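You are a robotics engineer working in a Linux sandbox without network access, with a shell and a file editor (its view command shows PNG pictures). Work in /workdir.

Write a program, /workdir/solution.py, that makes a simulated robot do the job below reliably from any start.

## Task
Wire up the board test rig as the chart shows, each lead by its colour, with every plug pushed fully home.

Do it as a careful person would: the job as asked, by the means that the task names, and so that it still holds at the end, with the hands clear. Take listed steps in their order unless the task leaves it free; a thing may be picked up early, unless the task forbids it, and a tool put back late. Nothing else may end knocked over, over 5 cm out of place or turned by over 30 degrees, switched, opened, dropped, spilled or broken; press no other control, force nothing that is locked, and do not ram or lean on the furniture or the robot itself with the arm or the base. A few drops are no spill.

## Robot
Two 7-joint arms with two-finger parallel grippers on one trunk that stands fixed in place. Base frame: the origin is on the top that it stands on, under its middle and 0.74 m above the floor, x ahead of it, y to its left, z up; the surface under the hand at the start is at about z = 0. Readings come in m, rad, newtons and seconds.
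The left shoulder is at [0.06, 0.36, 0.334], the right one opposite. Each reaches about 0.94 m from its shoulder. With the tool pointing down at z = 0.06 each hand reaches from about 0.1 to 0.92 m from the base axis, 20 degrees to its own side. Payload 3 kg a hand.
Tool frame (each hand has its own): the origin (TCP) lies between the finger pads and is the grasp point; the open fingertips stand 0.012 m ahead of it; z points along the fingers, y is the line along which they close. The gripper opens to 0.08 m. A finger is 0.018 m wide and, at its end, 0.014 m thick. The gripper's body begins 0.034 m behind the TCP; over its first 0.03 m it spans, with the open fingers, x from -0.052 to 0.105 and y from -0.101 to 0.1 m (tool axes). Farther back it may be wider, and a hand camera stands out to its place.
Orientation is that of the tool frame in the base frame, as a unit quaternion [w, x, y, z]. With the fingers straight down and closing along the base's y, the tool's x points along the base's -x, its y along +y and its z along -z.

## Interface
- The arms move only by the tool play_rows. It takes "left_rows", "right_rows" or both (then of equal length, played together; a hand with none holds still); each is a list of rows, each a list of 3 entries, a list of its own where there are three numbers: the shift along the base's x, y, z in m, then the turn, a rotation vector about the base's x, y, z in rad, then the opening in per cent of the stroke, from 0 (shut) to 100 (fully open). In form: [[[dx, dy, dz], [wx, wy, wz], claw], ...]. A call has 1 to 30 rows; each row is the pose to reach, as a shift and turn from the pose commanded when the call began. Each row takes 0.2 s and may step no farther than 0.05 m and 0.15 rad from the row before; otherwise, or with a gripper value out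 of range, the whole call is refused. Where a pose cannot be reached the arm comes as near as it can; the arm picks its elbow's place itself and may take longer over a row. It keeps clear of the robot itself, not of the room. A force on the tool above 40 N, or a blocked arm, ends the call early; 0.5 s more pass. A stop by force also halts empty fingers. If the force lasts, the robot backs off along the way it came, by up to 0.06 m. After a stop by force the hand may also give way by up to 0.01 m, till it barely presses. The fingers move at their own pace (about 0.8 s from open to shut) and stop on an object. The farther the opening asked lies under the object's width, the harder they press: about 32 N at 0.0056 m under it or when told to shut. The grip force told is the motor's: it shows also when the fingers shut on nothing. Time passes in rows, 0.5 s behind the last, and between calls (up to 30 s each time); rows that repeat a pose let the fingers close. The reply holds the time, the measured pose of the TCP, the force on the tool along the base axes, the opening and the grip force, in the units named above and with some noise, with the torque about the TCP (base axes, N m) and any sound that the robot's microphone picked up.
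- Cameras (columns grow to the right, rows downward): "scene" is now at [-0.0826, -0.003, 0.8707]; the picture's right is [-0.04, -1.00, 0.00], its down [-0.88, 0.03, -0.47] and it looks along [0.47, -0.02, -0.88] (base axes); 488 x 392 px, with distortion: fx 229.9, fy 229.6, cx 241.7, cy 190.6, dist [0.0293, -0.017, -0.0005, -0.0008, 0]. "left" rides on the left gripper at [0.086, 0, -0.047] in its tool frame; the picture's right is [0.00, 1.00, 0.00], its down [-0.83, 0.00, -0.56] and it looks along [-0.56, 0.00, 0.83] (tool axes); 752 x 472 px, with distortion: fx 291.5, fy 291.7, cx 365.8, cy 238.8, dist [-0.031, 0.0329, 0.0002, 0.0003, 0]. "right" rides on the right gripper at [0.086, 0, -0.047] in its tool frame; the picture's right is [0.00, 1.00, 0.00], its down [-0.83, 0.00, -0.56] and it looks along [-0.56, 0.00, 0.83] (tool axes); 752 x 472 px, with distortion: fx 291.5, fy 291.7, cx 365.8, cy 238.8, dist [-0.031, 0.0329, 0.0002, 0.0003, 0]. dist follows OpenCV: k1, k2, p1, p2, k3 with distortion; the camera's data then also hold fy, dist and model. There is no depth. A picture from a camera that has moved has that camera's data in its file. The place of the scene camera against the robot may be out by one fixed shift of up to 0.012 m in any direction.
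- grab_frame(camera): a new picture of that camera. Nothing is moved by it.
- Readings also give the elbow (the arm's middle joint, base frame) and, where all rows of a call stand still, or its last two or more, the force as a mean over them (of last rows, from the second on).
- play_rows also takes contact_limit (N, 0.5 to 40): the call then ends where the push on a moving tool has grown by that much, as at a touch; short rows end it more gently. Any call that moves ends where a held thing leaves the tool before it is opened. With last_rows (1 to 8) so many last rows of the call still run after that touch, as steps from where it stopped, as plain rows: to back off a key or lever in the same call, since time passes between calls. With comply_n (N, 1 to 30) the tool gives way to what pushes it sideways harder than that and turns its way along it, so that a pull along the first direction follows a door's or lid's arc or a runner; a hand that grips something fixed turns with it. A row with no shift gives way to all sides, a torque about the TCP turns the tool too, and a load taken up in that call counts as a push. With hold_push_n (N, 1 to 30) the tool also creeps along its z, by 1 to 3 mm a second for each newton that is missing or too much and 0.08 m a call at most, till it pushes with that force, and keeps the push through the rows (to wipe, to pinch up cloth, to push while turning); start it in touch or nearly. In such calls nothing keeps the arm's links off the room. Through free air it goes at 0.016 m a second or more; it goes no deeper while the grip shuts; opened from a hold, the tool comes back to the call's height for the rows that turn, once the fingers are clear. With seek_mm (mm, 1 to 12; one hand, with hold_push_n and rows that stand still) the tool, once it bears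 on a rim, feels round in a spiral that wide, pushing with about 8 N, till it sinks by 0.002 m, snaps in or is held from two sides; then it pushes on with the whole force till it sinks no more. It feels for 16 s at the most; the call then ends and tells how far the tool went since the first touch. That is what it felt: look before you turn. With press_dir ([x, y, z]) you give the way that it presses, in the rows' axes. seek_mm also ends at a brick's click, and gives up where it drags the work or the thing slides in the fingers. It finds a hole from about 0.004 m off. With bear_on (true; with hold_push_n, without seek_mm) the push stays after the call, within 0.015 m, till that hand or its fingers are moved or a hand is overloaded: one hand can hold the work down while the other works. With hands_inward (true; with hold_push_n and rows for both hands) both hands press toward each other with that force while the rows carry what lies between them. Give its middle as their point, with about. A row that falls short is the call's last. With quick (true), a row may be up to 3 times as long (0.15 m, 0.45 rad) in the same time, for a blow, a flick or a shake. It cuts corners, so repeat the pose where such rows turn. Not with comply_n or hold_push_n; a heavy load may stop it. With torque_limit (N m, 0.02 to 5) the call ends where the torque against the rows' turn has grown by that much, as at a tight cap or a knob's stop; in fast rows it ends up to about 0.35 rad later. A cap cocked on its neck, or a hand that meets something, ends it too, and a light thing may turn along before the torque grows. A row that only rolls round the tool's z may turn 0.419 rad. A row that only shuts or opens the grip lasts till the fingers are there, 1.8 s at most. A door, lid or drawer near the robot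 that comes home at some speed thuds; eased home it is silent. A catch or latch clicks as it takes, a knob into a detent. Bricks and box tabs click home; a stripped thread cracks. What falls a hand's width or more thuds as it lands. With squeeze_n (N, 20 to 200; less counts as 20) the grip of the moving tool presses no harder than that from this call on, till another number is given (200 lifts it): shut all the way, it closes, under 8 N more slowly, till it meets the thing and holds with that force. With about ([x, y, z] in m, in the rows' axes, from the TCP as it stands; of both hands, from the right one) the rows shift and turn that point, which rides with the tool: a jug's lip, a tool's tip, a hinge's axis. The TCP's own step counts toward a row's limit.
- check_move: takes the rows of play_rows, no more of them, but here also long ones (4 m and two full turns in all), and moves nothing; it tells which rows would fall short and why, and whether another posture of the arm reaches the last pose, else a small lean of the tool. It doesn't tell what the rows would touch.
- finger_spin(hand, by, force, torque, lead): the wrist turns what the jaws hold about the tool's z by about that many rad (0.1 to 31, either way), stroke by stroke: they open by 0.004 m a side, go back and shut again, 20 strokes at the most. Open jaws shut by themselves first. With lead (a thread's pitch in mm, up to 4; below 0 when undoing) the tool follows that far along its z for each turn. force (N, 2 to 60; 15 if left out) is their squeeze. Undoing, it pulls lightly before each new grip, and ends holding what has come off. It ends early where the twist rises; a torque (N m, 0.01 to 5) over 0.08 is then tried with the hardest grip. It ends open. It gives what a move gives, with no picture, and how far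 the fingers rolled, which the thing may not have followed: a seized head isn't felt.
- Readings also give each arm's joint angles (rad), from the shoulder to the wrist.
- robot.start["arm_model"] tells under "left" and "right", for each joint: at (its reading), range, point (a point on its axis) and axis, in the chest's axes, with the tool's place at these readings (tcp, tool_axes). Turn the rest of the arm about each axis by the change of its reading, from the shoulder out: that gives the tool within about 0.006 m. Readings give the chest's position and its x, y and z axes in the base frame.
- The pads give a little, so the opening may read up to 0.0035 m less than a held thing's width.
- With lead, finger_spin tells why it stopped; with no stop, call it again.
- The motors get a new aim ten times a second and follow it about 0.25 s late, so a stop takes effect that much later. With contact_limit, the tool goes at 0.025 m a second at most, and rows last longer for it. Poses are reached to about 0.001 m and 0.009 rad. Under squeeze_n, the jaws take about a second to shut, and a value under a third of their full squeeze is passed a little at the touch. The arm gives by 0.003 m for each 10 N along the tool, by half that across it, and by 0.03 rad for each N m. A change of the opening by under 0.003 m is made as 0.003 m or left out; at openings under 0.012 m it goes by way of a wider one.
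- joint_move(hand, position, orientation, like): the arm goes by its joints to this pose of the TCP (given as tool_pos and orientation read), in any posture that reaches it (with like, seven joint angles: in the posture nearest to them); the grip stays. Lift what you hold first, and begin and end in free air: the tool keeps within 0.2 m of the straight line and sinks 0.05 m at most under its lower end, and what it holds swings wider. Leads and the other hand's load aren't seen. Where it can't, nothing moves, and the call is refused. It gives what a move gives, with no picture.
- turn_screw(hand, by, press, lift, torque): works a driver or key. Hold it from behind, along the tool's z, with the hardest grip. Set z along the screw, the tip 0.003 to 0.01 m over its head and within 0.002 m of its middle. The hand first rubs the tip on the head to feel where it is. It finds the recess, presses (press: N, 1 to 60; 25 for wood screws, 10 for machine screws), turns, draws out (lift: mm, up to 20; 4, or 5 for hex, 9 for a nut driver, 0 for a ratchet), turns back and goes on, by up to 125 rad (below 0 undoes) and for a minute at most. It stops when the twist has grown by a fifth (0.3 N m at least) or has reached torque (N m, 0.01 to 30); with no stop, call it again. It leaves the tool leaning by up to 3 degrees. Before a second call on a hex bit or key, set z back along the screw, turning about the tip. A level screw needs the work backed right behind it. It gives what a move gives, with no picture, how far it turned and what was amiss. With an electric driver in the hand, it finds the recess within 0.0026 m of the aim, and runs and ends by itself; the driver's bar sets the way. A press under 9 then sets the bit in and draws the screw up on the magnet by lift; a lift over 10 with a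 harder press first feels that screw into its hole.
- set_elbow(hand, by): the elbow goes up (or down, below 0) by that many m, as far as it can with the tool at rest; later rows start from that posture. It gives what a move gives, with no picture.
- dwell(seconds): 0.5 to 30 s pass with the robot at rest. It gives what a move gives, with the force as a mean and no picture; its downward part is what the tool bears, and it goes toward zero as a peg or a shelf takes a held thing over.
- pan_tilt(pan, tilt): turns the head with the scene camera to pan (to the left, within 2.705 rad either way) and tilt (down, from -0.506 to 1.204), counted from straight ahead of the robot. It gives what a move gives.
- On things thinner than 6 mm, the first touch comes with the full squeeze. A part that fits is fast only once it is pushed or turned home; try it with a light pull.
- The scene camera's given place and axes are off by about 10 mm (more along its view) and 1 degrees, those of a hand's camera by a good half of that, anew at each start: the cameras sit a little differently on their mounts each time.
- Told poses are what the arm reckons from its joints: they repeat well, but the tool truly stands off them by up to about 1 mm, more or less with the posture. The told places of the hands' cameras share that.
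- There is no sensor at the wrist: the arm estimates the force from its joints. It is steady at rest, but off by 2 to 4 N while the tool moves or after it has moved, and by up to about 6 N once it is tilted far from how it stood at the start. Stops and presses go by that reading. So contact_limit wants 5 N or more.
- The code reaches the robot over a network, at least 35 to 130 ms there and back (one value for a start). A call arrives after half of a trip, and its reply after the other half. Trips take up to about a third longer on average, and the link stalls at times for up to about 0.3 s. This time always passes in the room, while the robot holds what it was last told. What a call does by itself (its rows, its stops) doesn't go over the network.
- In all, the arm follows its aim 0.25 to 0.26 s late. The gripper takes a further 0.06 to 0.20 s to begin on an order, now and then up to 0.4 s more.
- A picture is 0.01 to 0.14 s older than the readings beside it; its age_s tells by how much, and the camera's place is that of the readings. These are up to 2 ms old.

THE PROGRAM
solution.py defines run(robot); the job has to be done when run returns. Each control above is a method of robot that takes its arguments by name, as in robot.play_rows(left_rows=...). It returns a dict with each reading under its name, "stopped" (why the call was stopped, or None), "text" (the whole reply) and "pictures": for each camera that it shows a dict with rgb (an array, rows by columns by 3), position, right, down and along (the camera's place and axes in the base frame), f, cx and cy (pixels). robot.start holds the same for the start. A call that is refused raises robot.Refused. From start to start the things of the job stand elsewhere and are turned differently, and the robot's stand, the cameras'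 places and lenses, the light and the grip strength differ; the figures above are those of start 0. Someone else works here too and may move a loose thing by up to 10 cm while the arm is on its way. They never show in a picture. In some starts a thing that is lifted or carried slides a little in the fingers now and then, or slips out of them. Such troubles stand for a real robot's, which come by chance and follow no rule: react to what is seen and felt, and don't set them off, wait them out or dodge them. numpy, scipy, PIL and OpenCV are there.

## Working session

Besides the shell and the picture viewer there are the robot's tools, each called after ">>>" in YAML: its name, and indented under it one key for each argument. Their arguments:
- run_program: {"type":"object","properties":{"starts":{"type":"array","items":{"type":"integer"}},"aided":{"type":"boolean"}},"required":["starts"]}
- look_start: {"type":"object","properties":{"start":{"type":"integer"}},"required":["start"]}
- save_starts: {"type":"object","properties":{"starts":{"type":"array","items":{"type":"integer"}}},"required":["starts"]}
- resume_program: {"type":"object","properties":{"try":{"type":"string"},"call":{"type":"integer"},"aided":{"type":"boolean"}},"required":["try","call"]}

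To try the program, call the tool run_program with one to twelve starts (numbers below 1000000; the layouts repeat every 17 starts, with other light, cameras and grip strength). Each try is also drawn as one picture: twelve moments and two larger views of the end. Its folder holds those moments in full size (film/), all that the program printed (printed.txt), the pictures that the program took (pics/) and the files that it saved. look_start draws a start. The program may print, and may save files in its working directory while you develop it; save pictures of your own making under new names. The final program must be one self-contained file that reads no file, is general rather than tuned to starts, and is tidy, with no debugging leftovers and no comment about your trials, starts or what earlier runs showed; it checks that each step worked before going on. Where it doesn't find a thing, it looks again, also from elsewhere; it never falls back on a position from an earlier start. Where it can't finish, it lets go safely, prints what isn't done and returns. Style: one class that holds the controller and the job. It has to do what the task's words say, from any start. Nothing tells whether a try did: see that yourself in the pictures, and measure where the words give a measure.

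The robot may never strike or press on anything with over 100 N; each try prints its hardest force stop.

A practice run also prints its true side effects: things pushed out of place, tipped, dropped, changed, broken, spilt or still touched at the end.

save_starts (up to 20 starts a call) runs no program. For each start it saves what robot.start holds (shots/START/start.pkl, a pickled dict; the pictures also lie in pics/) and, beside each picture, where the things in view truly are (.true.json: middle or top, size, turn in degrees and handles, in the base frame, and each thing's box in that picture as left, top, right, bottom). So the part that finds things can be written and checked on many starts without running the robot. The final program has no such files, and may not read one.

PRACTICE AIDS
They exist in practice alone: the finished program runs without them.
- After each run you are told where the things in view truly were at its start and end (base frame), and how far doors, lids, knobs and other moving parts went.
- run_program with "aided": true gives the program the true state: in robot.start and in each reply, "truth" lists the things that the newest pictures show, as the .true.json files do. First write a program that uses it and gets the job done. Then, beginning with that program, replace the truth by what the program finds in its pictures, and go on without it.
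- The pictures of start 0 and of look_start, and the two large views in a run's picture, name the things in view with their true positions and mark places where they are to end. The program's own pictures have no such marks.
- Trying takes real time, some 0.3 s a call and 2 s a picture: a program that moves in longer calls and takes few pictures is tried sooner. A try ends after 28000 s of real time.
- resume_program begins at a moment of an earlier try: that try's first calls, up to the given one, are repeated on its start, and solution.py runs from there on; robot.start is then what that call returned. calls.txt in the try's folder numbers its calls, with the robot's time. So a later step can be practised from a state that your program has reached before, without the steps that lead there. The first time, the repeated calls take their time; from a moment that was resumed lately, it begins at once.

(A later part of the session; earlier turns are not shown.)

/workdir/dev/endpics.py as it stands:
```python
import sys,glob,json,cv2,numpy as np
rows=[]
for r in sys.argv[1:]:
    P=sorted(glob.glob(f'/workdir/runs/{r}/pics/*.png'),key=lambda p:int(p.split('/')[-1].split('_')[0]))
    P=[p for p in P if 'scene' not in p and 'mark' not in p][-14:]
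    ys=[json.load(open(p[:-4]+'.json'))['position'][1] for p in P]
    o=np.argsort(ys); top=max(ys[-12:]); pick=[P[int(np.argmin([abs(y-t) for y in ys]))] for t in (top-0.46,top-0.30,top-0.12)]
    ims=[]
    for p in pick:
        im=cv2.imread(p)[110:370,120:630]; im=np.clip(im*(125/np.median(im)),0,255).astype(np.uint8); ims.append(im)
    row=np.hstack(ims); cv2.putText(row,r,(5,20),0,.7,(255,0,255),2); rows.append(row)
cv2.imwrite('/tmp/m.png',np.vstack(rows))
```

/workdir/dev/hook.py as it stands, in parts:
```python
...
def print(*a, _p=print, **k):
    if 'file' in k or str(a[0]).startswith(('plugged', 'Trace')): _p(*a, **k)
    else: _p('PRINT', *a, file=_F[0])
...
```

>>> run_program:
  starts: [280,281,282,283,284,285,286,287,288,289,290,291]

```text
start 280: the program ran to its end; ended at 1173 s after 632 calls; force stops 0; side effects: none; picture: runs/055_start280/film.png
truly, at the start (base frame, m): black rig lead middle [0.278, 0.129, 0.003]; black test plug middle [0.387, 0.179, 0.006], turned -75.0 degrees; black test plug middle [0.398, 0.138, 0.006], turned -75.0 degrees; red rig lead middle [0.224, -0.027, 0.003]; red test plug middle [0.312, 0.055, 0.006], turned -57.0 degrees; red test plug middle [0.335, 0.019, 0.006], turned -57.0 degrees; green rig lead middle [0.303, -0.063, 0.003]; green test plug middle [0.423, -0.07, 0.006], turned -83.0 degrees; yellow rig lead middle [0.237, -0.124, 0.003]; yellow test plug middle [0.352, -0.09, 0.006], turned -84.0 degrees; yellow test plug middle [0.357, -0.132, 0.006], turned -84.0 degrees; white rig lead middle [0.274, -0.265, 0.002]; white test plug middle [0.391, -0.273, 0.005], turned -104.0 degrees; white test plug middle [0.381, -0.314, 0.005], turned -104.0 degrees; blue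 rig lead middle [0.35, -0.423, 0.003]; blue test plug middle [0.47, -0.416, 0.006], turned -97.0 degrees
truly, at the end (base frame, m): black rig lead middle [0.385, 0.028, 0.029]; black test plug middle [0.458, -0.082, 0.04], turned -168.0 degrees; red rig lead middle [0.354, 0.145, 0.021]; green rig lead middle [0.356, -0.219, 0.021]; green test plug middle [0.458, -0.285, 0.04], turned -90.0 degrees; green test plug middle [0.458, -0.154, 0.04], turned -90.0 degrees; yellow rig lead middle [0.346, -0.019, 0.02]; yellow test plug middle [0.458, -0.046, 0.04], turned -90.0 degrees; yellow test plug middle [0.458, 0.011, 0.04], turned -90.0 degrees; white rig lead middle [0.35, -0.266, 0.019]; white test plug middle [0.455, -0.19, 0.04], turned -90.0 degrees; white test plug middle [0.455, -0.357, 0.04], turned -90.0 degrees; blue rig lead middle [0.36, -0.177, 0.029]; blue test plug middle [0.458, -0.118, 0.04], turned -123.0 degrees; blue test plug middle [0.458, -0.249, 0.04], turned -90.0 degrees
plugged 12 t 1173.4 calls 632

start 281: the program ran to its end; ended at 1346 s after 693 calls; force stops 0; side effects: none; picture: runs/055_start281/film.png
truly, at the start (base frame, m): black rig lead middle [0.303, 0.312, 0.005]; black test plug middle [0.404, 0.378, 0.006], turned -71.0 degrees; black test plug middle [0.421, 0.334, 0.006], turned -65.0 degrees; red rig lead middle [0.326, 0.29, 0.003]; red test plug middle [0.444, 0.262, 0.006], turned -113.0 degrees; red test plug middle [0.426, 0.224, 0.006], turned -111.0 degrees; green rig lead middle [0.24, 0.143, 0.003]; green test plug middle [0.352, 0.186, 0.006], turned -79.0 degrees; green test plug middle [0.36, 0.144, 0.006], turned -79.0 degrees; yellow rig lead middle [0.239, 0.012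, 0.004]; yellow test plug middle [0.34, 0.086, 0.006], turned -62.0 degrees; yellow test plug middle [0.343, 0.055, 0.006], turned -60.0 degrees; white rig lead middle [0.26, -0.019, 0.003]; white test plug middle [0.38, -0.009, 0.005], turned -95.0 degrees; white test plug middle [0.37, -0.05, 0.005], turned -91.0 degrees; blue rig lead middle [0.309, -0.126, 0.003]
truly, at the end (base frame, m): black rig lead middle [0.4, 0.229, 0.031]; black test plug middle [0.458, 0.339, 0.04], turned 91.0 degrees; black test plug middle [0.458, 0.118, 0.04], turned -94.0 degrees; red rig lead middle [0.379, 0.306, 0.021]; red test plug middle [0.458, 0.283, 0.04], turned -90.0 degrees; red test plug middle [0.458, 0.411, 0.04], turned -90.0 degrees; green rig lead middle [0.356, -0.018, 0.021]; green test plug middle [0.458, -0.085, 0.04], turned -90.0 degrees; green test plug middle [0.458, 0.046, 0.04], turned -90.0 degrees; yellow rig lead middle [0.345, 0.175, 0.016]; yellow test plug middle [0.458, 0.211, 0.04], turned -90.0 degrees; yellow test plug middle [0.458, 0.154, 0.04], turned -90.0 degrees; white rig lead middle [0.348, -0.072, 0.019]; white test plug middle [0.455, 0.01, 0.04], turned -90.0 degrees; white test plug middle [0.455, -0.157, 0.039], turned -91.0 degrees; blue rig lead middle [0.359, 0.021, 0.028]
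plugged 12 t 1346.1 calls 693

start 282: the program ran to its end; ended at 1193 s after 629 calls; force stops 0; side effects: none; picture: runs/055_start282/film.png
truly, at the start (base frame, m): black rig lead middle [0.299, 0.286, 0.003]; black test plug middle [0.419, 0.297, 0.006], turned -95.0 degrees; black test plug middle [0.415, 0.255, 0.006], turned -95.0 degrees; red rig lead middle [0.185, 0.041, 0.003]; red test plug middle [0.304, 0.058, 0.006], turned -92.0 degrees; red test plug middle [0.302, 0.016, 0.006], turned -92.0 degrees; green rig lead middle [0.305, 0.112, 0.003]; green test plug middle [0.425, 0.107, 0.006], turned -102.0 degrees; green test plug middle [0.416, 0.066, 0.006], turned -102.0 degrees; yellow rig lead middle [0.248, -0.02, 0.002]; yellow test plug middle [0.369, -0.037, 0.006], turned -119.0 degrees; yellow test plug middle [0.349, -0.074, 0.006], turned -119.0 degrees; white rig lead middle [0.235, -0.141, 0.002]; white test plug middle [0.352, -0.135, 0.005], turned -97.0 degrees; white test plug middle [0.347, -0.177, 0.005], turned -97.0 degrees; blue rig lead middle [0.274, -0.33, 0.003]
truly, at the end (base frame, m): black rig lead middle [0.367, 0.132, 0.025]; black test plug middle [0.458, 0.239, 0.04], turned -21.0 degrees; red rig lead middle [0.354, 0.246, 0.021]; red test plug middle [0.458, 0.183, 0.04], turned -90.0 degrees; red test plug middle [0.458, 0.311, 0.04], turned -90.0 degrees; green rig lead middle [0.347, -0.115, 0.017]; green test plug middle [0.458, -0.054, 0.04], turned -90.0 degrees; green test plug middle [0.458, -0.185, 0.04], turned -90.0 degrees; yellow rig lead middle [0.346, 0.079, 0.022]; yellow test plug middle [0.458, 0.054, 0.04], turned -90.0 degrees; yellow test plug middle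 [0.458, 0.111, 0.04], turned -90.0 degrees; white rig lead middle [0.349, -0.17, 0.018]; white test plug middle [0.455, -0.09, 0.04], turned -90.0 degrees; white test plug middle [0.455, -0.257, 0.039], turned -91.0 degrees; blue rig lead middle [0.357, -0.082, 0.027]; blue test plug middle [0.458, -0.018, 0.04], turned 38.0 degrees
plugged 12 t 1192.5 calls 629

start 283: the program ran to its end; ended at 1151 s after 597 calls; force stops 0; side effects: none; picture: runs/055_start283/film.png
truly, at the start (base frame, m): black rig lead middle [0.255, 0.273, 0.003]; black test plug middle [0.367, 0.316, 0.006], turned -79.0 degrees; black test plug middle [0.375, 0.274, 0.006], turned -79.0 degrees; red rig lead middle [0.267, 0.149, 0.003]; red test plug middle [0.377, 0.199, 0.006], turned -75.0 degrees; red test plug middle [0.387, 0.159, 0.006], turned -75.0 degrees; green rig lead middle [0.287, 0.015, 0.003]; green test plug middle [0.393, 0.071, 0.006], turned -72.0 degrees; green test plug middle [0.406, 0.03, 0.006], turned -72.0 degrees; yellow rig lead middle [0.312, -0.099, 0.005]; yellow test plug middle [0.411, -0.031, 0.006], turned -68.0 degrees; yellow test plug middle [0.428, -0.069, 0.006], turned -68.0 degrees; white rig lead middle [0.312, -0.145, 0.003]; white test plug middle [0.427, -0.176, 0.005], turned -113.0 degrees; white test plug middle [0.405, -0.212, 0.005], turned -111.0 degrees; blue rig lead middle [0.254, -0.263, 0.003]
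truly, at the end (base frame, m): black rig lead middle [0.383, 0.128, 0.033]; black test plug middle [0.458, 0.239, 0.04], turned -90.0 degrees; black test plug middle [0.458, 0.018, 0.04], turned 40.0 degrees; red rig lead middle [0.355, 0.247, 0.021]; red test plug middle [0.458, 0.183, 0.04], turned -90.0 degrees; red test plug middle [0.458, 0.311, 0.04], turned -90.0 degrees; green rig lead middle [0.356, -0.12, 0.022]; green test plug middle [0.458, -0.185, 0.04], turned -90.0 degrees; green test plug middle [0.458, -0.054, 0.04], turned -90.0 degrees; yellow rig lead middle [0.347, 0.105, 0.028]; yellow test plug middle [0.458, 0.054, 0.04], turned -90.0 degrees; yellow test plug middle [0.458, 0.111, 0.04], turned -29.0 degrees; white rig lead middle [0.35, -0.171, 0.025]; white test plug middle [0.455, -0.09, 0.04], turned -88.0 degrees; white test plug middle [0.455, -0.257, 0.04], turned -91.0 degrees; blue rig lead middle [0.354, -0.086, 0.024]
plugged 12 t 1150.9 calls 597

start 284: the program ran to its end; ended at 1288 s after 661 calls; force stops 0; side effects: none; picture: runs/055_start284/film.png
truly, at the start (base frame, m): black rig lead middle [0.3, 0.433, 0.003]; black test plug middle [0.409, 0.381, 0.006], turned -125.0 degrees; black test plug middle [0.384, 0.347, 0.006], turned -125.0 degrees; red rig lead middle [0.317, 0.249, 0.003]; red test plug middle [0.433, 0.282, 0.006], turned -84.0 degrees; red test plug middle [0.437, 0.24, 0.006], turned -84.0 degrees; green rig lead middle [0.282, 0.104, 0.004]; green test plug middle [0.391, 0.156, 0.006], turned -76.0 degrees; green test plug middle [0.401, 0.115, 0.006], turned -76.0 degrees; yellow rig lead middle [0.308, 0.087, 0.004]; yellow test plug middle [0.421, 0.045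, 0.006], turned -120.0 degrees; yellow test plug middle [0.399, 0.009, 0.006], turned -118.0 degrees; white rig lead middle [0.274, -0.064, 0.003]; white test plug middle [0.389, -0.031, 0.005], turned -90.0 degrees; white test plug middle [0.388, -0.081, 0.005], turned -81.0 degrees; blue rig lead middle [0.301, -0.082, 0.004]
truly, at the end (base frame, m): black rig lead middle [0.385, 0.228, 0.027]; black test plug middle [0.458, 0.339, 0.04], turned -90.0 degrees; red rig lead middle [0.354, 0.346, 0.021]; red test plug middle [0.458, 0.283, 0.04], turned -90.0 degrees; red test plug middle [0.458, 0.411, 0.04], turned -90.0 degrees; green rig lead middle [0.358, -0.03, 0.02]; yellow rig lead middle [0.346, 0.179, 0.022]; yellow test plug middle [0.458, 0.211, 0.04], turned -90.0 degrees; white rig lead middle [0.349, -0.07, 0.019]; white test plug middle [0.455, 0.01, 0.04], turned -90.0 degrees; white test plug middle [0.455, -0.157, 0.04], turned -92.0 degrees; blue rig lead middle [0.346, 0.018, 0.018]
plugged 12 t 1288.0 calls 661

start 285: the program ran to its end; ended at 1006 s after 545 calls; force stops 0; side effects: none; picture: runs/055_start285/film.png
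truly, at the start (base frame, m): black rig lead middle [0.257, 0.333, 0.003]; black test plug middle [0.375, 0.313, 0.006], turned -110.0 degrees; black test plug middle [0.36, 0.273, 0.006], turned -110.0 degrees; red rig lead middle [0.247, 0.13, 0.003]; red test plug middle [0.355, 0.183, 0.006], turned -74.0 degrees; red test plug middle [0.367, 0.143, 0.006], turned -74.0 degrees; green rig lead middle [0.304, 0.063, 0.003]; green test plug middle [0.423, 0.073, 0.006], turned -95.0 degrees; green test plug middle [0.419, 0.031, 0.006], turned -95.0 degrees; yellow rig lead middle [0.249, -0.004, 0.003]; yellow test plug middle [0.366, -0.035, 0.006], turned -115.0 degrees; yellow test plug middle [0.348, -0.073, 0.006], turned -115.0 degrees; white rig lead middle [0.326, -0.114, 0.002]; white test plug middle [0.441, -0.134, 0.005], turned -110.0 degrees; white test plug middle [0.427, -0.173, 0.005], turned -110.0 degrees; blue rig lead middle [0.254, -0.33, 0.003]
truly, at the end (base frame, m): black rig lead middle [0.385, 0.127, 0.029]; black test plug middle [0.458, 0.239, 0.04], turned -90.0 degrees; black test plug middle [0.458, 0.018, 0.04], turned 65.0 degrees; red rig lead middle [0.354, 0.245, 0.021]; red test plug middle [0.458, 0.183, 0.04], turned -90.0 degrees; red test plug middle [0.458, 0.311, 0.04], turned -90.0 degrees; green rig lead middle [0.359, -0.116, 0.019]; green test plug middle [0.458, -0.185, 0.04], turned -90.0 degrees; green test plug middle [0.458, -0.054, 0.04], turned -90.0 degrees; yellow rig lead middle [0.346, 0.081, 0.02]; yellow test plug middle [0.458, 0.054, 0.04], turned -90.0 degrees; yellow test plug middle [0.458, 0.111, 0.04], turned -90.0 degrees; white rig lead middle [0.35, -0.163, 0.019]; white test plug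 middle [0.455, -0.09, 0.04], turned -90.0 degrees; white test plug middle [0.455, -0.257, 0.04], turned -91.0 degrees; blue rig lead middle [0.36, -0.091, 0.027]
plugged 12 t 1006.1 calls 545

start 286: the program ran to its end; ended at 1739 s after 891 calls; force stops 1, the hardest at 56 N; side effects: none; picture: runs/055_start286/film.png
truly, at the start (base frame, m): black rig lead middle [0.176, 0.088, 0.003]; black test plug middle [0.262, 0.172, 0.006], turned -57.0 degrees; black test plug middle [0.286, 0.137, 0.006], turned -56.0 degrees; red rig lead middle [0.265, 0.017, 0.004]; red test plug middle [0.37, 0.074, 0.006], turned -75.0 degrees; red test plug middle [0.385, 0.035, 0.006], turned -70.0 degrees; green rig lead middle [0.199, 0.016, 0.005]; green test plug middle [0.311, -0.027, 0.006], turned -121.0 degrees; green test plug middle [0.289, -0.062, 0.006], turned -126.0 degrees; yellow rig lead middle [0.248, -0.075, 0.003]; yellow test plug middle [0.362, -0.112, 0.006], turned -118.0 degrees; yellow test plug middle [0.343, -0.149, 0.006], turned -119.0 degrees; white rig lead middle [0.216, -0.19, 0.002]; white test plug middle [0.333, -0.203, 0.005], turned -106.0 degrees; white test plug middle [0.321, -0.243, 0.005], turned -106.0 degrees; blue rig lead middle [0.247, -0.311, 0.003]
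truly, at the end (base frame, m): black rig lead middle [0.325, 0.026, 0.024]; black test plug middle [0.408, 0.139, 0.04], turned 90.0 degrees; black test plug middle [0.408, -0.082, 0.04], turned 90.0 degrees; red rig lead middle [0.303, 0.117, 0.019]; red test plug middle [0.408, 0.211, 0.04], turned -90.0 degrees; red test plug middle [0.408, 0.083, 0.04], turned -90.0 degrees; green rig lead middle [0.308, -0.223, 0.021]; green test plug middle [0.408, -0.154, 0.04], turned 90.0 degrees; green test plug middle [0.408, -0.285, 0.04], turned -80.0 degrees; yellow rig lead middle [0.297, -0.02, 0.02]; yellow test plug middle [0.408, 0.011, 0.04], turned -90.0 degrees; yellow test plug middle [0.408, -0.046, 0.04], turned -90.0 degrees; white rig lead middle [0.299, -0.274, 0.019]; white test plug middle [0.405, -0.19, 0.04], turned -89.0 degrees; white test plug middle [0.405, -0.357, 0.04], turned -90.0 degrees; blue rig lead middle [0.311, -0.174, 0.026]
plugged 12 t 1738.9 calls 891

start 287: the program ran to its end; ended at 1392 s after 698 calls; force stops 0; side effects: none; picture: runs/055_start287/film.png
truly, at the start (base frame, m): black rig lead middle [0.288, 0.26, 0.003]; black test plug middle [0.408, 0.268, 0.006], turned -96.0 degrees; black test plug middle [0.403, 0.226, 0.006], turned -96.0 degrees; red rig lead middle [0.188, 0.113, 0.003]; red test plug middle [0.309, 0.143, 0.006], turned -87.0 degrees; red test plug middle [0.304, 0.094, 0.006], turned -85.0 degrees; green rig lead middle [0.316, 0.106, 0.003]; green test plug middle [0.424, 0.159, 0.006], turned -74.0 degrees; green test plug middle [0.435, 0.118, 0.006], turned -75.0 degrees; yellow rig lead middle [0.255, -0.071, 0.003]; yellow test plug middle [0.364, -0.021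, 0.006], turned -76.0 degrees; yellow test plug middle [0.375, -0.061, 0.006], turned -76.0 degrees; white rig lead middle [0.327, -0.109, 0.003]; white test plug middle [0.441, -0.142, 0.005], turned -116.0 degrees; white test plug middle [0.421, -0.179, 0.005], turned -116.0 degrees; blue rig lead middle [0.266, -0.331, 0.003]
truly, at the end (base frame, m): black rig lead middle [0.385, 0.128, 0.029]; black test plug middle [0.458, 0.239, 0.04], turned -90.0 degrees; black test plug middle [0.458, 0.018, 0.04], turned 90.0 degrees; red rig lead middle [0.358, 0.248, 0.018]; red test plug middle [0.458, 0.183, 0.04], turned -90.0 degrees; red test plug middle [0.458, 0.311, 0.04], turned -90.0 degrees; green rig lead middle [0.369, -0.108, 0.022]; green test plug middle [0.458, -0.054, 0.04], turned -90.0 degrees; green test plug middle [0.458, -0.185, 0.04], turned -90.0 degrees; yellow rig lead middle [0.351, 0.088, 0.017]; yellow test plug middle [0.458, 0.054, 0.04], turned -90.0 degrees; yellow test plug middle [0.458, 0.111, 0.04], turned -90.0 degrees; white rig lead middle [0.351, -0.172, 0.017]; white test plug middle [0.455, -0.09, 0.04], turned -90.0 degrees; white test plug middle [0.455, -0.257, 0.04], turned -90.0 degrees; blue rig lead middle [0.358, -0.08, 0.03]
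plugged 12 t 1391.6 calls 698

start 288: the program ran to its end; ended at 1425 s after 728 calls; force stops 0; side effects: none; picture: runs/055_start288/film.png
truly, at the start (base frame, m): black rig lead middle [0.24, 0.087, 0.003]; black test plug middle [0.322, 0.173, 0.006], turned -54.0 degrees; black test plug middle [0.347, 0.14, 0.006], turned -54.0 degrees; red rig lead middle [0.268, 0.0, 0.003]; red test plug middle [0.361, 0.076, 0.006], turned -61.0 degrees; red test plug middle [0.382, 0.04, 0.006], turned -61.0 degrees; green rig lead middle [0.257, -0.081, 0.003]; green test plug middle [0.354, -0.011, 0.006], turned -64.0 degrees; green test plug middle [0.372, -0.049, 0.006], turned -64.0 degrees; yellow rig lead middle [0.321, -0.162, 0.003]; yellow test plug middle [0.431, -0.114, 0.006], turned -76.0 degrees; yellow test plug middle [0.441, -0.155, 0.006], turned -76.0 degrees; white rig lead middle [0.263, -0.238, 0.002]; white test plug middle [0.38, -0.247, 0.005], turned -104.0 degrees; white test plug middle [0.369, -0.287, 0.005], turned -104.0 degrees; blue rig lead middle [0.321, -0.332, 0.003]
truly, at the end (base frame, m): black rig lead middle [0.385, 0.028, 0.028]; black test plug middle [0.458, 0.139, 0.04], turned -89.0 degrees; black test plug middle [0.458, -0.082, 0.04], turned 89.0 degrees; red rig lead middle [0.354, 0.145, 0.021]; red test plug middle [0.458, 0.083, 0.04], turned -90.0 degrees; red test plug middle [0.458, 0.211, 0.04], turned -90.0 degrees; green rig lead middle [0.359, -0.217, 0.019]; green test plug middle [0.458, -0.285, 0.04], turned -90.0 degrees; green test plug middle [0.458, -0.154, 0.04], turned -90.0 degrees; yellow rig lead middle [0.346, -0.028, 0.016]; yellow test plug middle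 [0.458, 0.011, 0.04], turned -90.0 degrees; yellow test plug middle [0.458, -0.046, 0.04], turned -90.0 degrees; white rig lead middle [0.349, -0.272, 0.019]; white test plug middle [0.455, -0.19, 0.04], turned -90.0 degrees; white test plug middle [0.455, -0.357, 0.04], turned -90.0 degrees; blue rig lead middle [0.357, -0.178, 0.027]
plugged 12 t 1425.1 calls 728

start 289: the program ran to its end; ended at 1215 s after 645 calls; force stops 0; side effects: none; picture: runs/055_start289/film.png
truly, at the start (base frame, m): black rig lead middle [0.313, 0.361, 0.003]; black test plug middle [0.429, 0.333, 0.006], turned -114.0 degrees; black test plug middle [0.412, 0.295, 0.006], turned -114.0 degrees; red rig lead middle [0.297, 0.137, 0.003]; red test plug middle [0.388, 0.215, 0.006], turned -59.0 degrees; red test plug middle [0.409, 0.179, 0.006], turned -59.0 degrees; green rig lead middle [0.249, -0.031, 0.003]; green test plug middle [0.336, 0.053, 0.006], turned -58.0 degrees; green test plug middle [0.356, 0.018, 0.006], turned -55.0 degrees; yellow rig lead middle [0.249, -0.067, 0.003]; yellow test plug middle [0.37, -0.033, 0.006], turned -76.0 degrees; yellow test plug middle [0.363, -0.068, 0.006], turned -82.0 degrees; white rig lead middle [0.317, -0.169, 0.002]; white test plug middle [0.423, -0.118, 0.005], turned -75.0 degrees; white test plug middle [0.434, -0.158, 0.005], turned -75.0 degrees; blue rig lead middle [0.246, -0.308, 0.003]
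truly, at the end (base frame, m): black rig lead middle [0.386, 0.128, 0.029]; black test plug middle [0.458, 0.239, 0.04], turned -89.0 degrees; black test plug middle [0.458, 0.018, 0.04], turned -80.0 degrees; red rig lead middle [0.345, 0.246, 0.02]; red test plug middle [0.458, 0.311, 0.04], turned -90.0 degrees; red test plug middle [0.458, 0.183, 0.04], turned -90.0 degrees; green rig lead middle [0.361, -0.129, 0.023]; green test plug middle [0.458, -0.185, 0.04], turned -75.0 degrees; green test plug middle [0.458, -0.054, 0.04], turned -173.0 degrees; yellow rig lead middle [0.345, 0.088, 0.015]; yellow test plug middle [0.458, 0.111, 0.04], turned -90.0 degrees; yellow test plug middle [0.458, 0.054, 0.04], turned -90.0 degrees; white rig lead middle [0.349, -0.172, 0.019]; white test plug middle [0.455, -0.09, 0.04], turned -89.0 degrees; white test plug middle [0.455, -0.257, 0.04], turned -90.0 degrees; blue rig lead middle [0.359, -0.078, 0.027]
plugged 12 t 1215.2 calls 645

start 290: the program ran to its end; ended at 1397 s after 694 calls; force stops 1, the hardest at 40 N; side effects: none; picture: runs/055_start290/film.png
truly, at the start (base frame, m): black rig lead middle [0.225, 0.242, 0.003]; black test plug middle [0.332, 0.295, 0.006], turned -74.0 degrees; black test plug middle [0.344, 0.255, 0.006], turned -74.0 degrees; red rig lead middle [0.21, 0.069, 0.003]; red test plug middle [0.326, 0.1, 0.006], turned -85.0 degrees; red test plug middle [0.33, 0.058, 0.006], turned -85.0 degrees; green rig lead middle [0.316, 0.014, 0.003]; green test plug middle [0.421, 0.07, 0.006], turned -72.0 degrees; green test plug middle [0.434, 0.03, 0.006], turned -72.0 degrees; yellow rig lead middle [0.317, -0.115, 0.005]; yellow test plug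 middle [0.41, -0.041, 0.006], turned -65.0 degrees; yellow test plug middle [0.432, -0.075, 0.006], turned -61.0 degrees; white rig lead middle [0.319, -0.128, 0.003]; white test plug middle [0.439, -0.127, 0.005], turned -105.0 degrees; white test plug middle [0.425, -0.169, 0.005], turned -91.0 degrees; blue rig lead middle [0.234, -0.248, 0.003]
truly, at the end (base frame, m): black rig lead middle [0.384, 0.127, 0.029]; black test plug middle [0.458, 0.239, 0.04], turned -90.0 degrees; red rig lead middle [0.354, 0.246, 0.021]; red test plug middle [0.458, 0.183, 0.04], turned -90.0 degrees; red test plug middle [0.458, 0.311, 0.04], turned -90.0 degrees; green rig lead middle [0.361, -0.124, 0.025]; green test plug middle [0.458, -0.185, 0.04], turned -90.0 degrees; yellow rig lead middle [0.38, 0.024, 0.02]; yellow test plug middle [0.458, 0.111, 0.04], turned 90.0 degrees; white rig lead middle [0.349, -0.18, 0.02]; white test plug middle [0.455, -0.09, 0.04], turned -89.0 degrees; white test plug middle [0.455, -0.257, 0.04], turned -90.0 degrees; blue rig lead middle [0.36, -0.071, 0.031]; blue test plug middle [0.458, -0.149, 0.04], turned -90.0 degrees
plugged 12 t 1397.3 calls 694

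start 291: the program ran to its end; ended at 982 s after 521 calls; force stops 0; side effects: none; picture: runs/055_start291/film.png
truly, at the start (base frame, m): black rig lead middle [0.189, 0.102, 0.003]; black test plug middle [0.308, 0.117, 0.006], turned -93.0 degrees; black test plug middle [0.306, 0.075, 0.006], turned -93.0 degrees; red rig lead middle [0.291, 0.093, 0.004]; red test plug middle [0.4, 0.141, 0.006], turned -76.0 degrees; red test plug middle [0.41, 0.101, 0.006], turned -76.0 degrees; green rig lead middle [0.31, -0.023, 0.003]; green test plug middle [0.405, 0.05, 0.006], turned -63.0 degrees; green test plug middle [0.425, 0.012, 0.006], turned -63.0 degrees; yellow rig lead middle [0.282, -0.11, 0.003]; yellow test plug middle [0.402, -0.108, 0.006], turned -99.0 degrees; yellow test plug middle [0.396, -0.15, 0.006], turned -99.0 degrees; white rig lead middle [0.285, -0.209, 0.002]; white test plug middle [0.402, -0.218, 0.005], turned -105.0 degrees; white test plug middle [0.391, -0.259, 0.005], turned -105.0 degrees; blue rig lead middle [0.294, -0.385, 0.003]
truly, at the end (base frame, m): black rig lead middle [0.374, 0.078, 0.024]; black test plug middle [0.458, -0.032, 0.04], turned -90.0 degrees; black test plug middle [0.458, 0.189, 0.04], turned -90.0 degrees; red rig lead middle [0.36, 0.195, 0.02]; red test plug middle [0.458, 0.133, 0.04], turned -90.0 degrees; red test plug middle [0.458, 0.261, 0.04], turned -90.0 degrees; green rig lead middle [0.361, -0.174, 0.028]; green test plug middle [0.458, -0.104, 0.04], turned -90.0 degrees; green test plug middle [0.458, -0.235, 0.04], turned -90.0 degrees; yellow rig lead middle [0.355, 0.003, 0.02]; yellow test plug middle [0.458, 0.061, 0.04], turned -90.0 degrees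; yellow test plug middle [0.458, 0.004, 0.04], turned -90.0 degrees; white rig lead middle [0.353, -0.213, 0.02]; white test plug middle [0.455, -0.14, 0.04], turned -90.0 degrees; white test plug middle [0.455, -0.306, 0.04], turned -93.0 degrees; blue rig lead middle [0.362, -0.139, 0.029]
plugged 12 t 982.0 calls 521
```

```bash
cd /workdir; for r in runs/055_*; do echo == $r; grep -n "PRINT\|passed its limit\| pop\|thud" $r/notes.txt | sed 's/  */ /g' | cut -c1-170; done; python3 - <<'E'
import glob,re
for f in sorted(glob.glob('runs/055*/notes.txt')):
    T=open(f).read()
    blk=T.split('> inspect')[-1]
    r=[(m.group(1),float(m.group(2)),float(m.group(3))) for m in re.finditer(r'plug_at_socket <(\w+) .*? c([\d.]+) out (-?[\d.]+)',blk)]
    print(f.split('/')[1],' '.join('%s%.1f'%(c[:3],o) for c,_,o in r), 'None:',blk.count('socket None'), 'inspections',T.count('> inspect'))
E
python3 dev/endpics.py $(cd runs; ls -d 055_*)
```

```text
== runs/055_start280
902:PRINT Trouble: the plug does not seem to be home in supply -
== runs/055_start281
== runs/055_start282
== runs/055_start283
== runs/055_start284
== runs/055_start285
== runs/055_start286
717:PRINT Trouble: the plug does not snap home
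735: #513 joint r t1040 -> [568.9 -17.6 200.6] F [0.6 0.3 0.5] g19.9 q [ 0.4 0.3 0.3 2.1 1.9 0.1 -1.4] STOP stopped (right hand): the force on the tool passed its limit a
736:!! reseat RuntimeError('stopped (right hand): the force on the tool passed its limit at 56 N (the readings are from after the stop); the commanded pose is now the mea
737:PRINT Trouble: stopped (right hand): the force on the tool passed its limit at 56 N (the readings are from after the stop); the commanded pose is now the measured one
1188:PRINT Trouble: the lead is caught or has left the fingers
1194:PRINT The plug is put down on the spot: the lead is caught or has left the fingers
== runs/055_start287
== runs/055_start288
== runs/055_start289
== runs/055_start290
385:PRINT Trouble: the pin does not enter the socket
402: #262 joint l t583 -> [606.8 -27.6 230.8] F [-0.2 -2.9 1.1] g19.8 q [ 0.5 0.4 0.2 2. 1.6 0.2 -1.2] STOP stopped (left hand): the force on the tool passed its limit at
403:!! reseat RuntimeError('stopped (left hand): the force on the tool passed its limit at 40 N (the readings are from after the stop); the commanded pose is now the meas
404:PRINT Trouble: stopped (left hand): the force on the tool passed its limit at 40 N (the readings are from after the stop); the commanded pose is now the measured one
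== runs/055_start291
055_start280 red0.5 bla0.6 red-0.3 yel0.3 yel-0.8 bla0.3 blu0.5 gre-0.6 whi0.7 blu-1.7 gre-1.5 whi-1.6 None: 0 inspections 2
055_start281 whi0.4 gre-1.0 blu-1.1 whi0.0 gre-1.2 blu-1.4 bla-1.2 yel-1.3 yel0.3 red-1.1 bla-1.1 red-1.4 None: 0 inspections 1
055_start282 whi-0.6 gre-1.3 blu-0.7 whi-0.1 gre-1.2 blu-0.3 bla-0.7 yel-0.7 yel0.7 red0.5 bla-0.3 red-0.4 None: 0 inspections 1
055_start283 whi-0.5 gre-1.0 blu-1.3 whi0.3 gre-1.2 blu-0.4 bla-0.7 yel-0.8 yel0.3 red0.2 bla-0.2 red0.0 None: 0 inspections 1
055_start284 whi-0.6 gre-1.3 blu-0.6 whi-0.1 gre-1.0 blu-0.0 bla-0.8 yel-0.8 yel0.5 red-0.2 bla-0.4 red-0.2 None: 0 inspections 1
055_start285 whi-0.2 gre-1.1 blu-0.1 whi-0.1 gre-1.3 blu-0.5 bla-1.1 yel-0.9 yel-0.1 red-0.4 bla-1.2 red-1.9 None: 0 inspections 1
055_start286 whi0.0 gre-0.7 blu-0.5 whi0.1 gre-1.5 blu-0.9 bla-1.6 yel-1.5 yel-0.3 red-1.3 bla-1.1 red-0.6 None: 0 inspections 1
055_start287 whi0.2 gre-0.7 blu-0.3 whi0.1 gre-1.1 blu-0.7 bla-1.3 yel-1.1 yel-0.1 red-1.2 bla0.3 red0.6 None: 0 inspections 1
055_start288 whi-0.6 gre-1.4 blu-1.6 whi-0.2 gre-1.6 blu-1.3 bla-1.7 yel-1.3 yel0.2 red-1.0 bla-0.8 red1.0 None: 0 inspections 1
055_start289 whi-0.8 gre-1.4 blu-0.6 whi-0.1 gre-1.5 blu-1.3 bla-1.2 yel-1.0 yel0.4 red0.2 bla-0.2 red0.5 None: 0 inspections 1
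055_start290 whi-0.5 gre-1.3 blu-0.7 whi-0.2 gre-2.1 blu-1.3 bla-2.2 yel-1.8 yel-0.2 red-1.7 bla0.1 red0.8 None: 0 inspections 1
055_start291 whi1.0 gre0.2 blu-0.3 whi-0.0 gre-1.7 blu-0.5 bla-1.8 yel-1.7 yel0.7 red-1.9 bla-1.7 red0.7 None: 0 inspections 1
```

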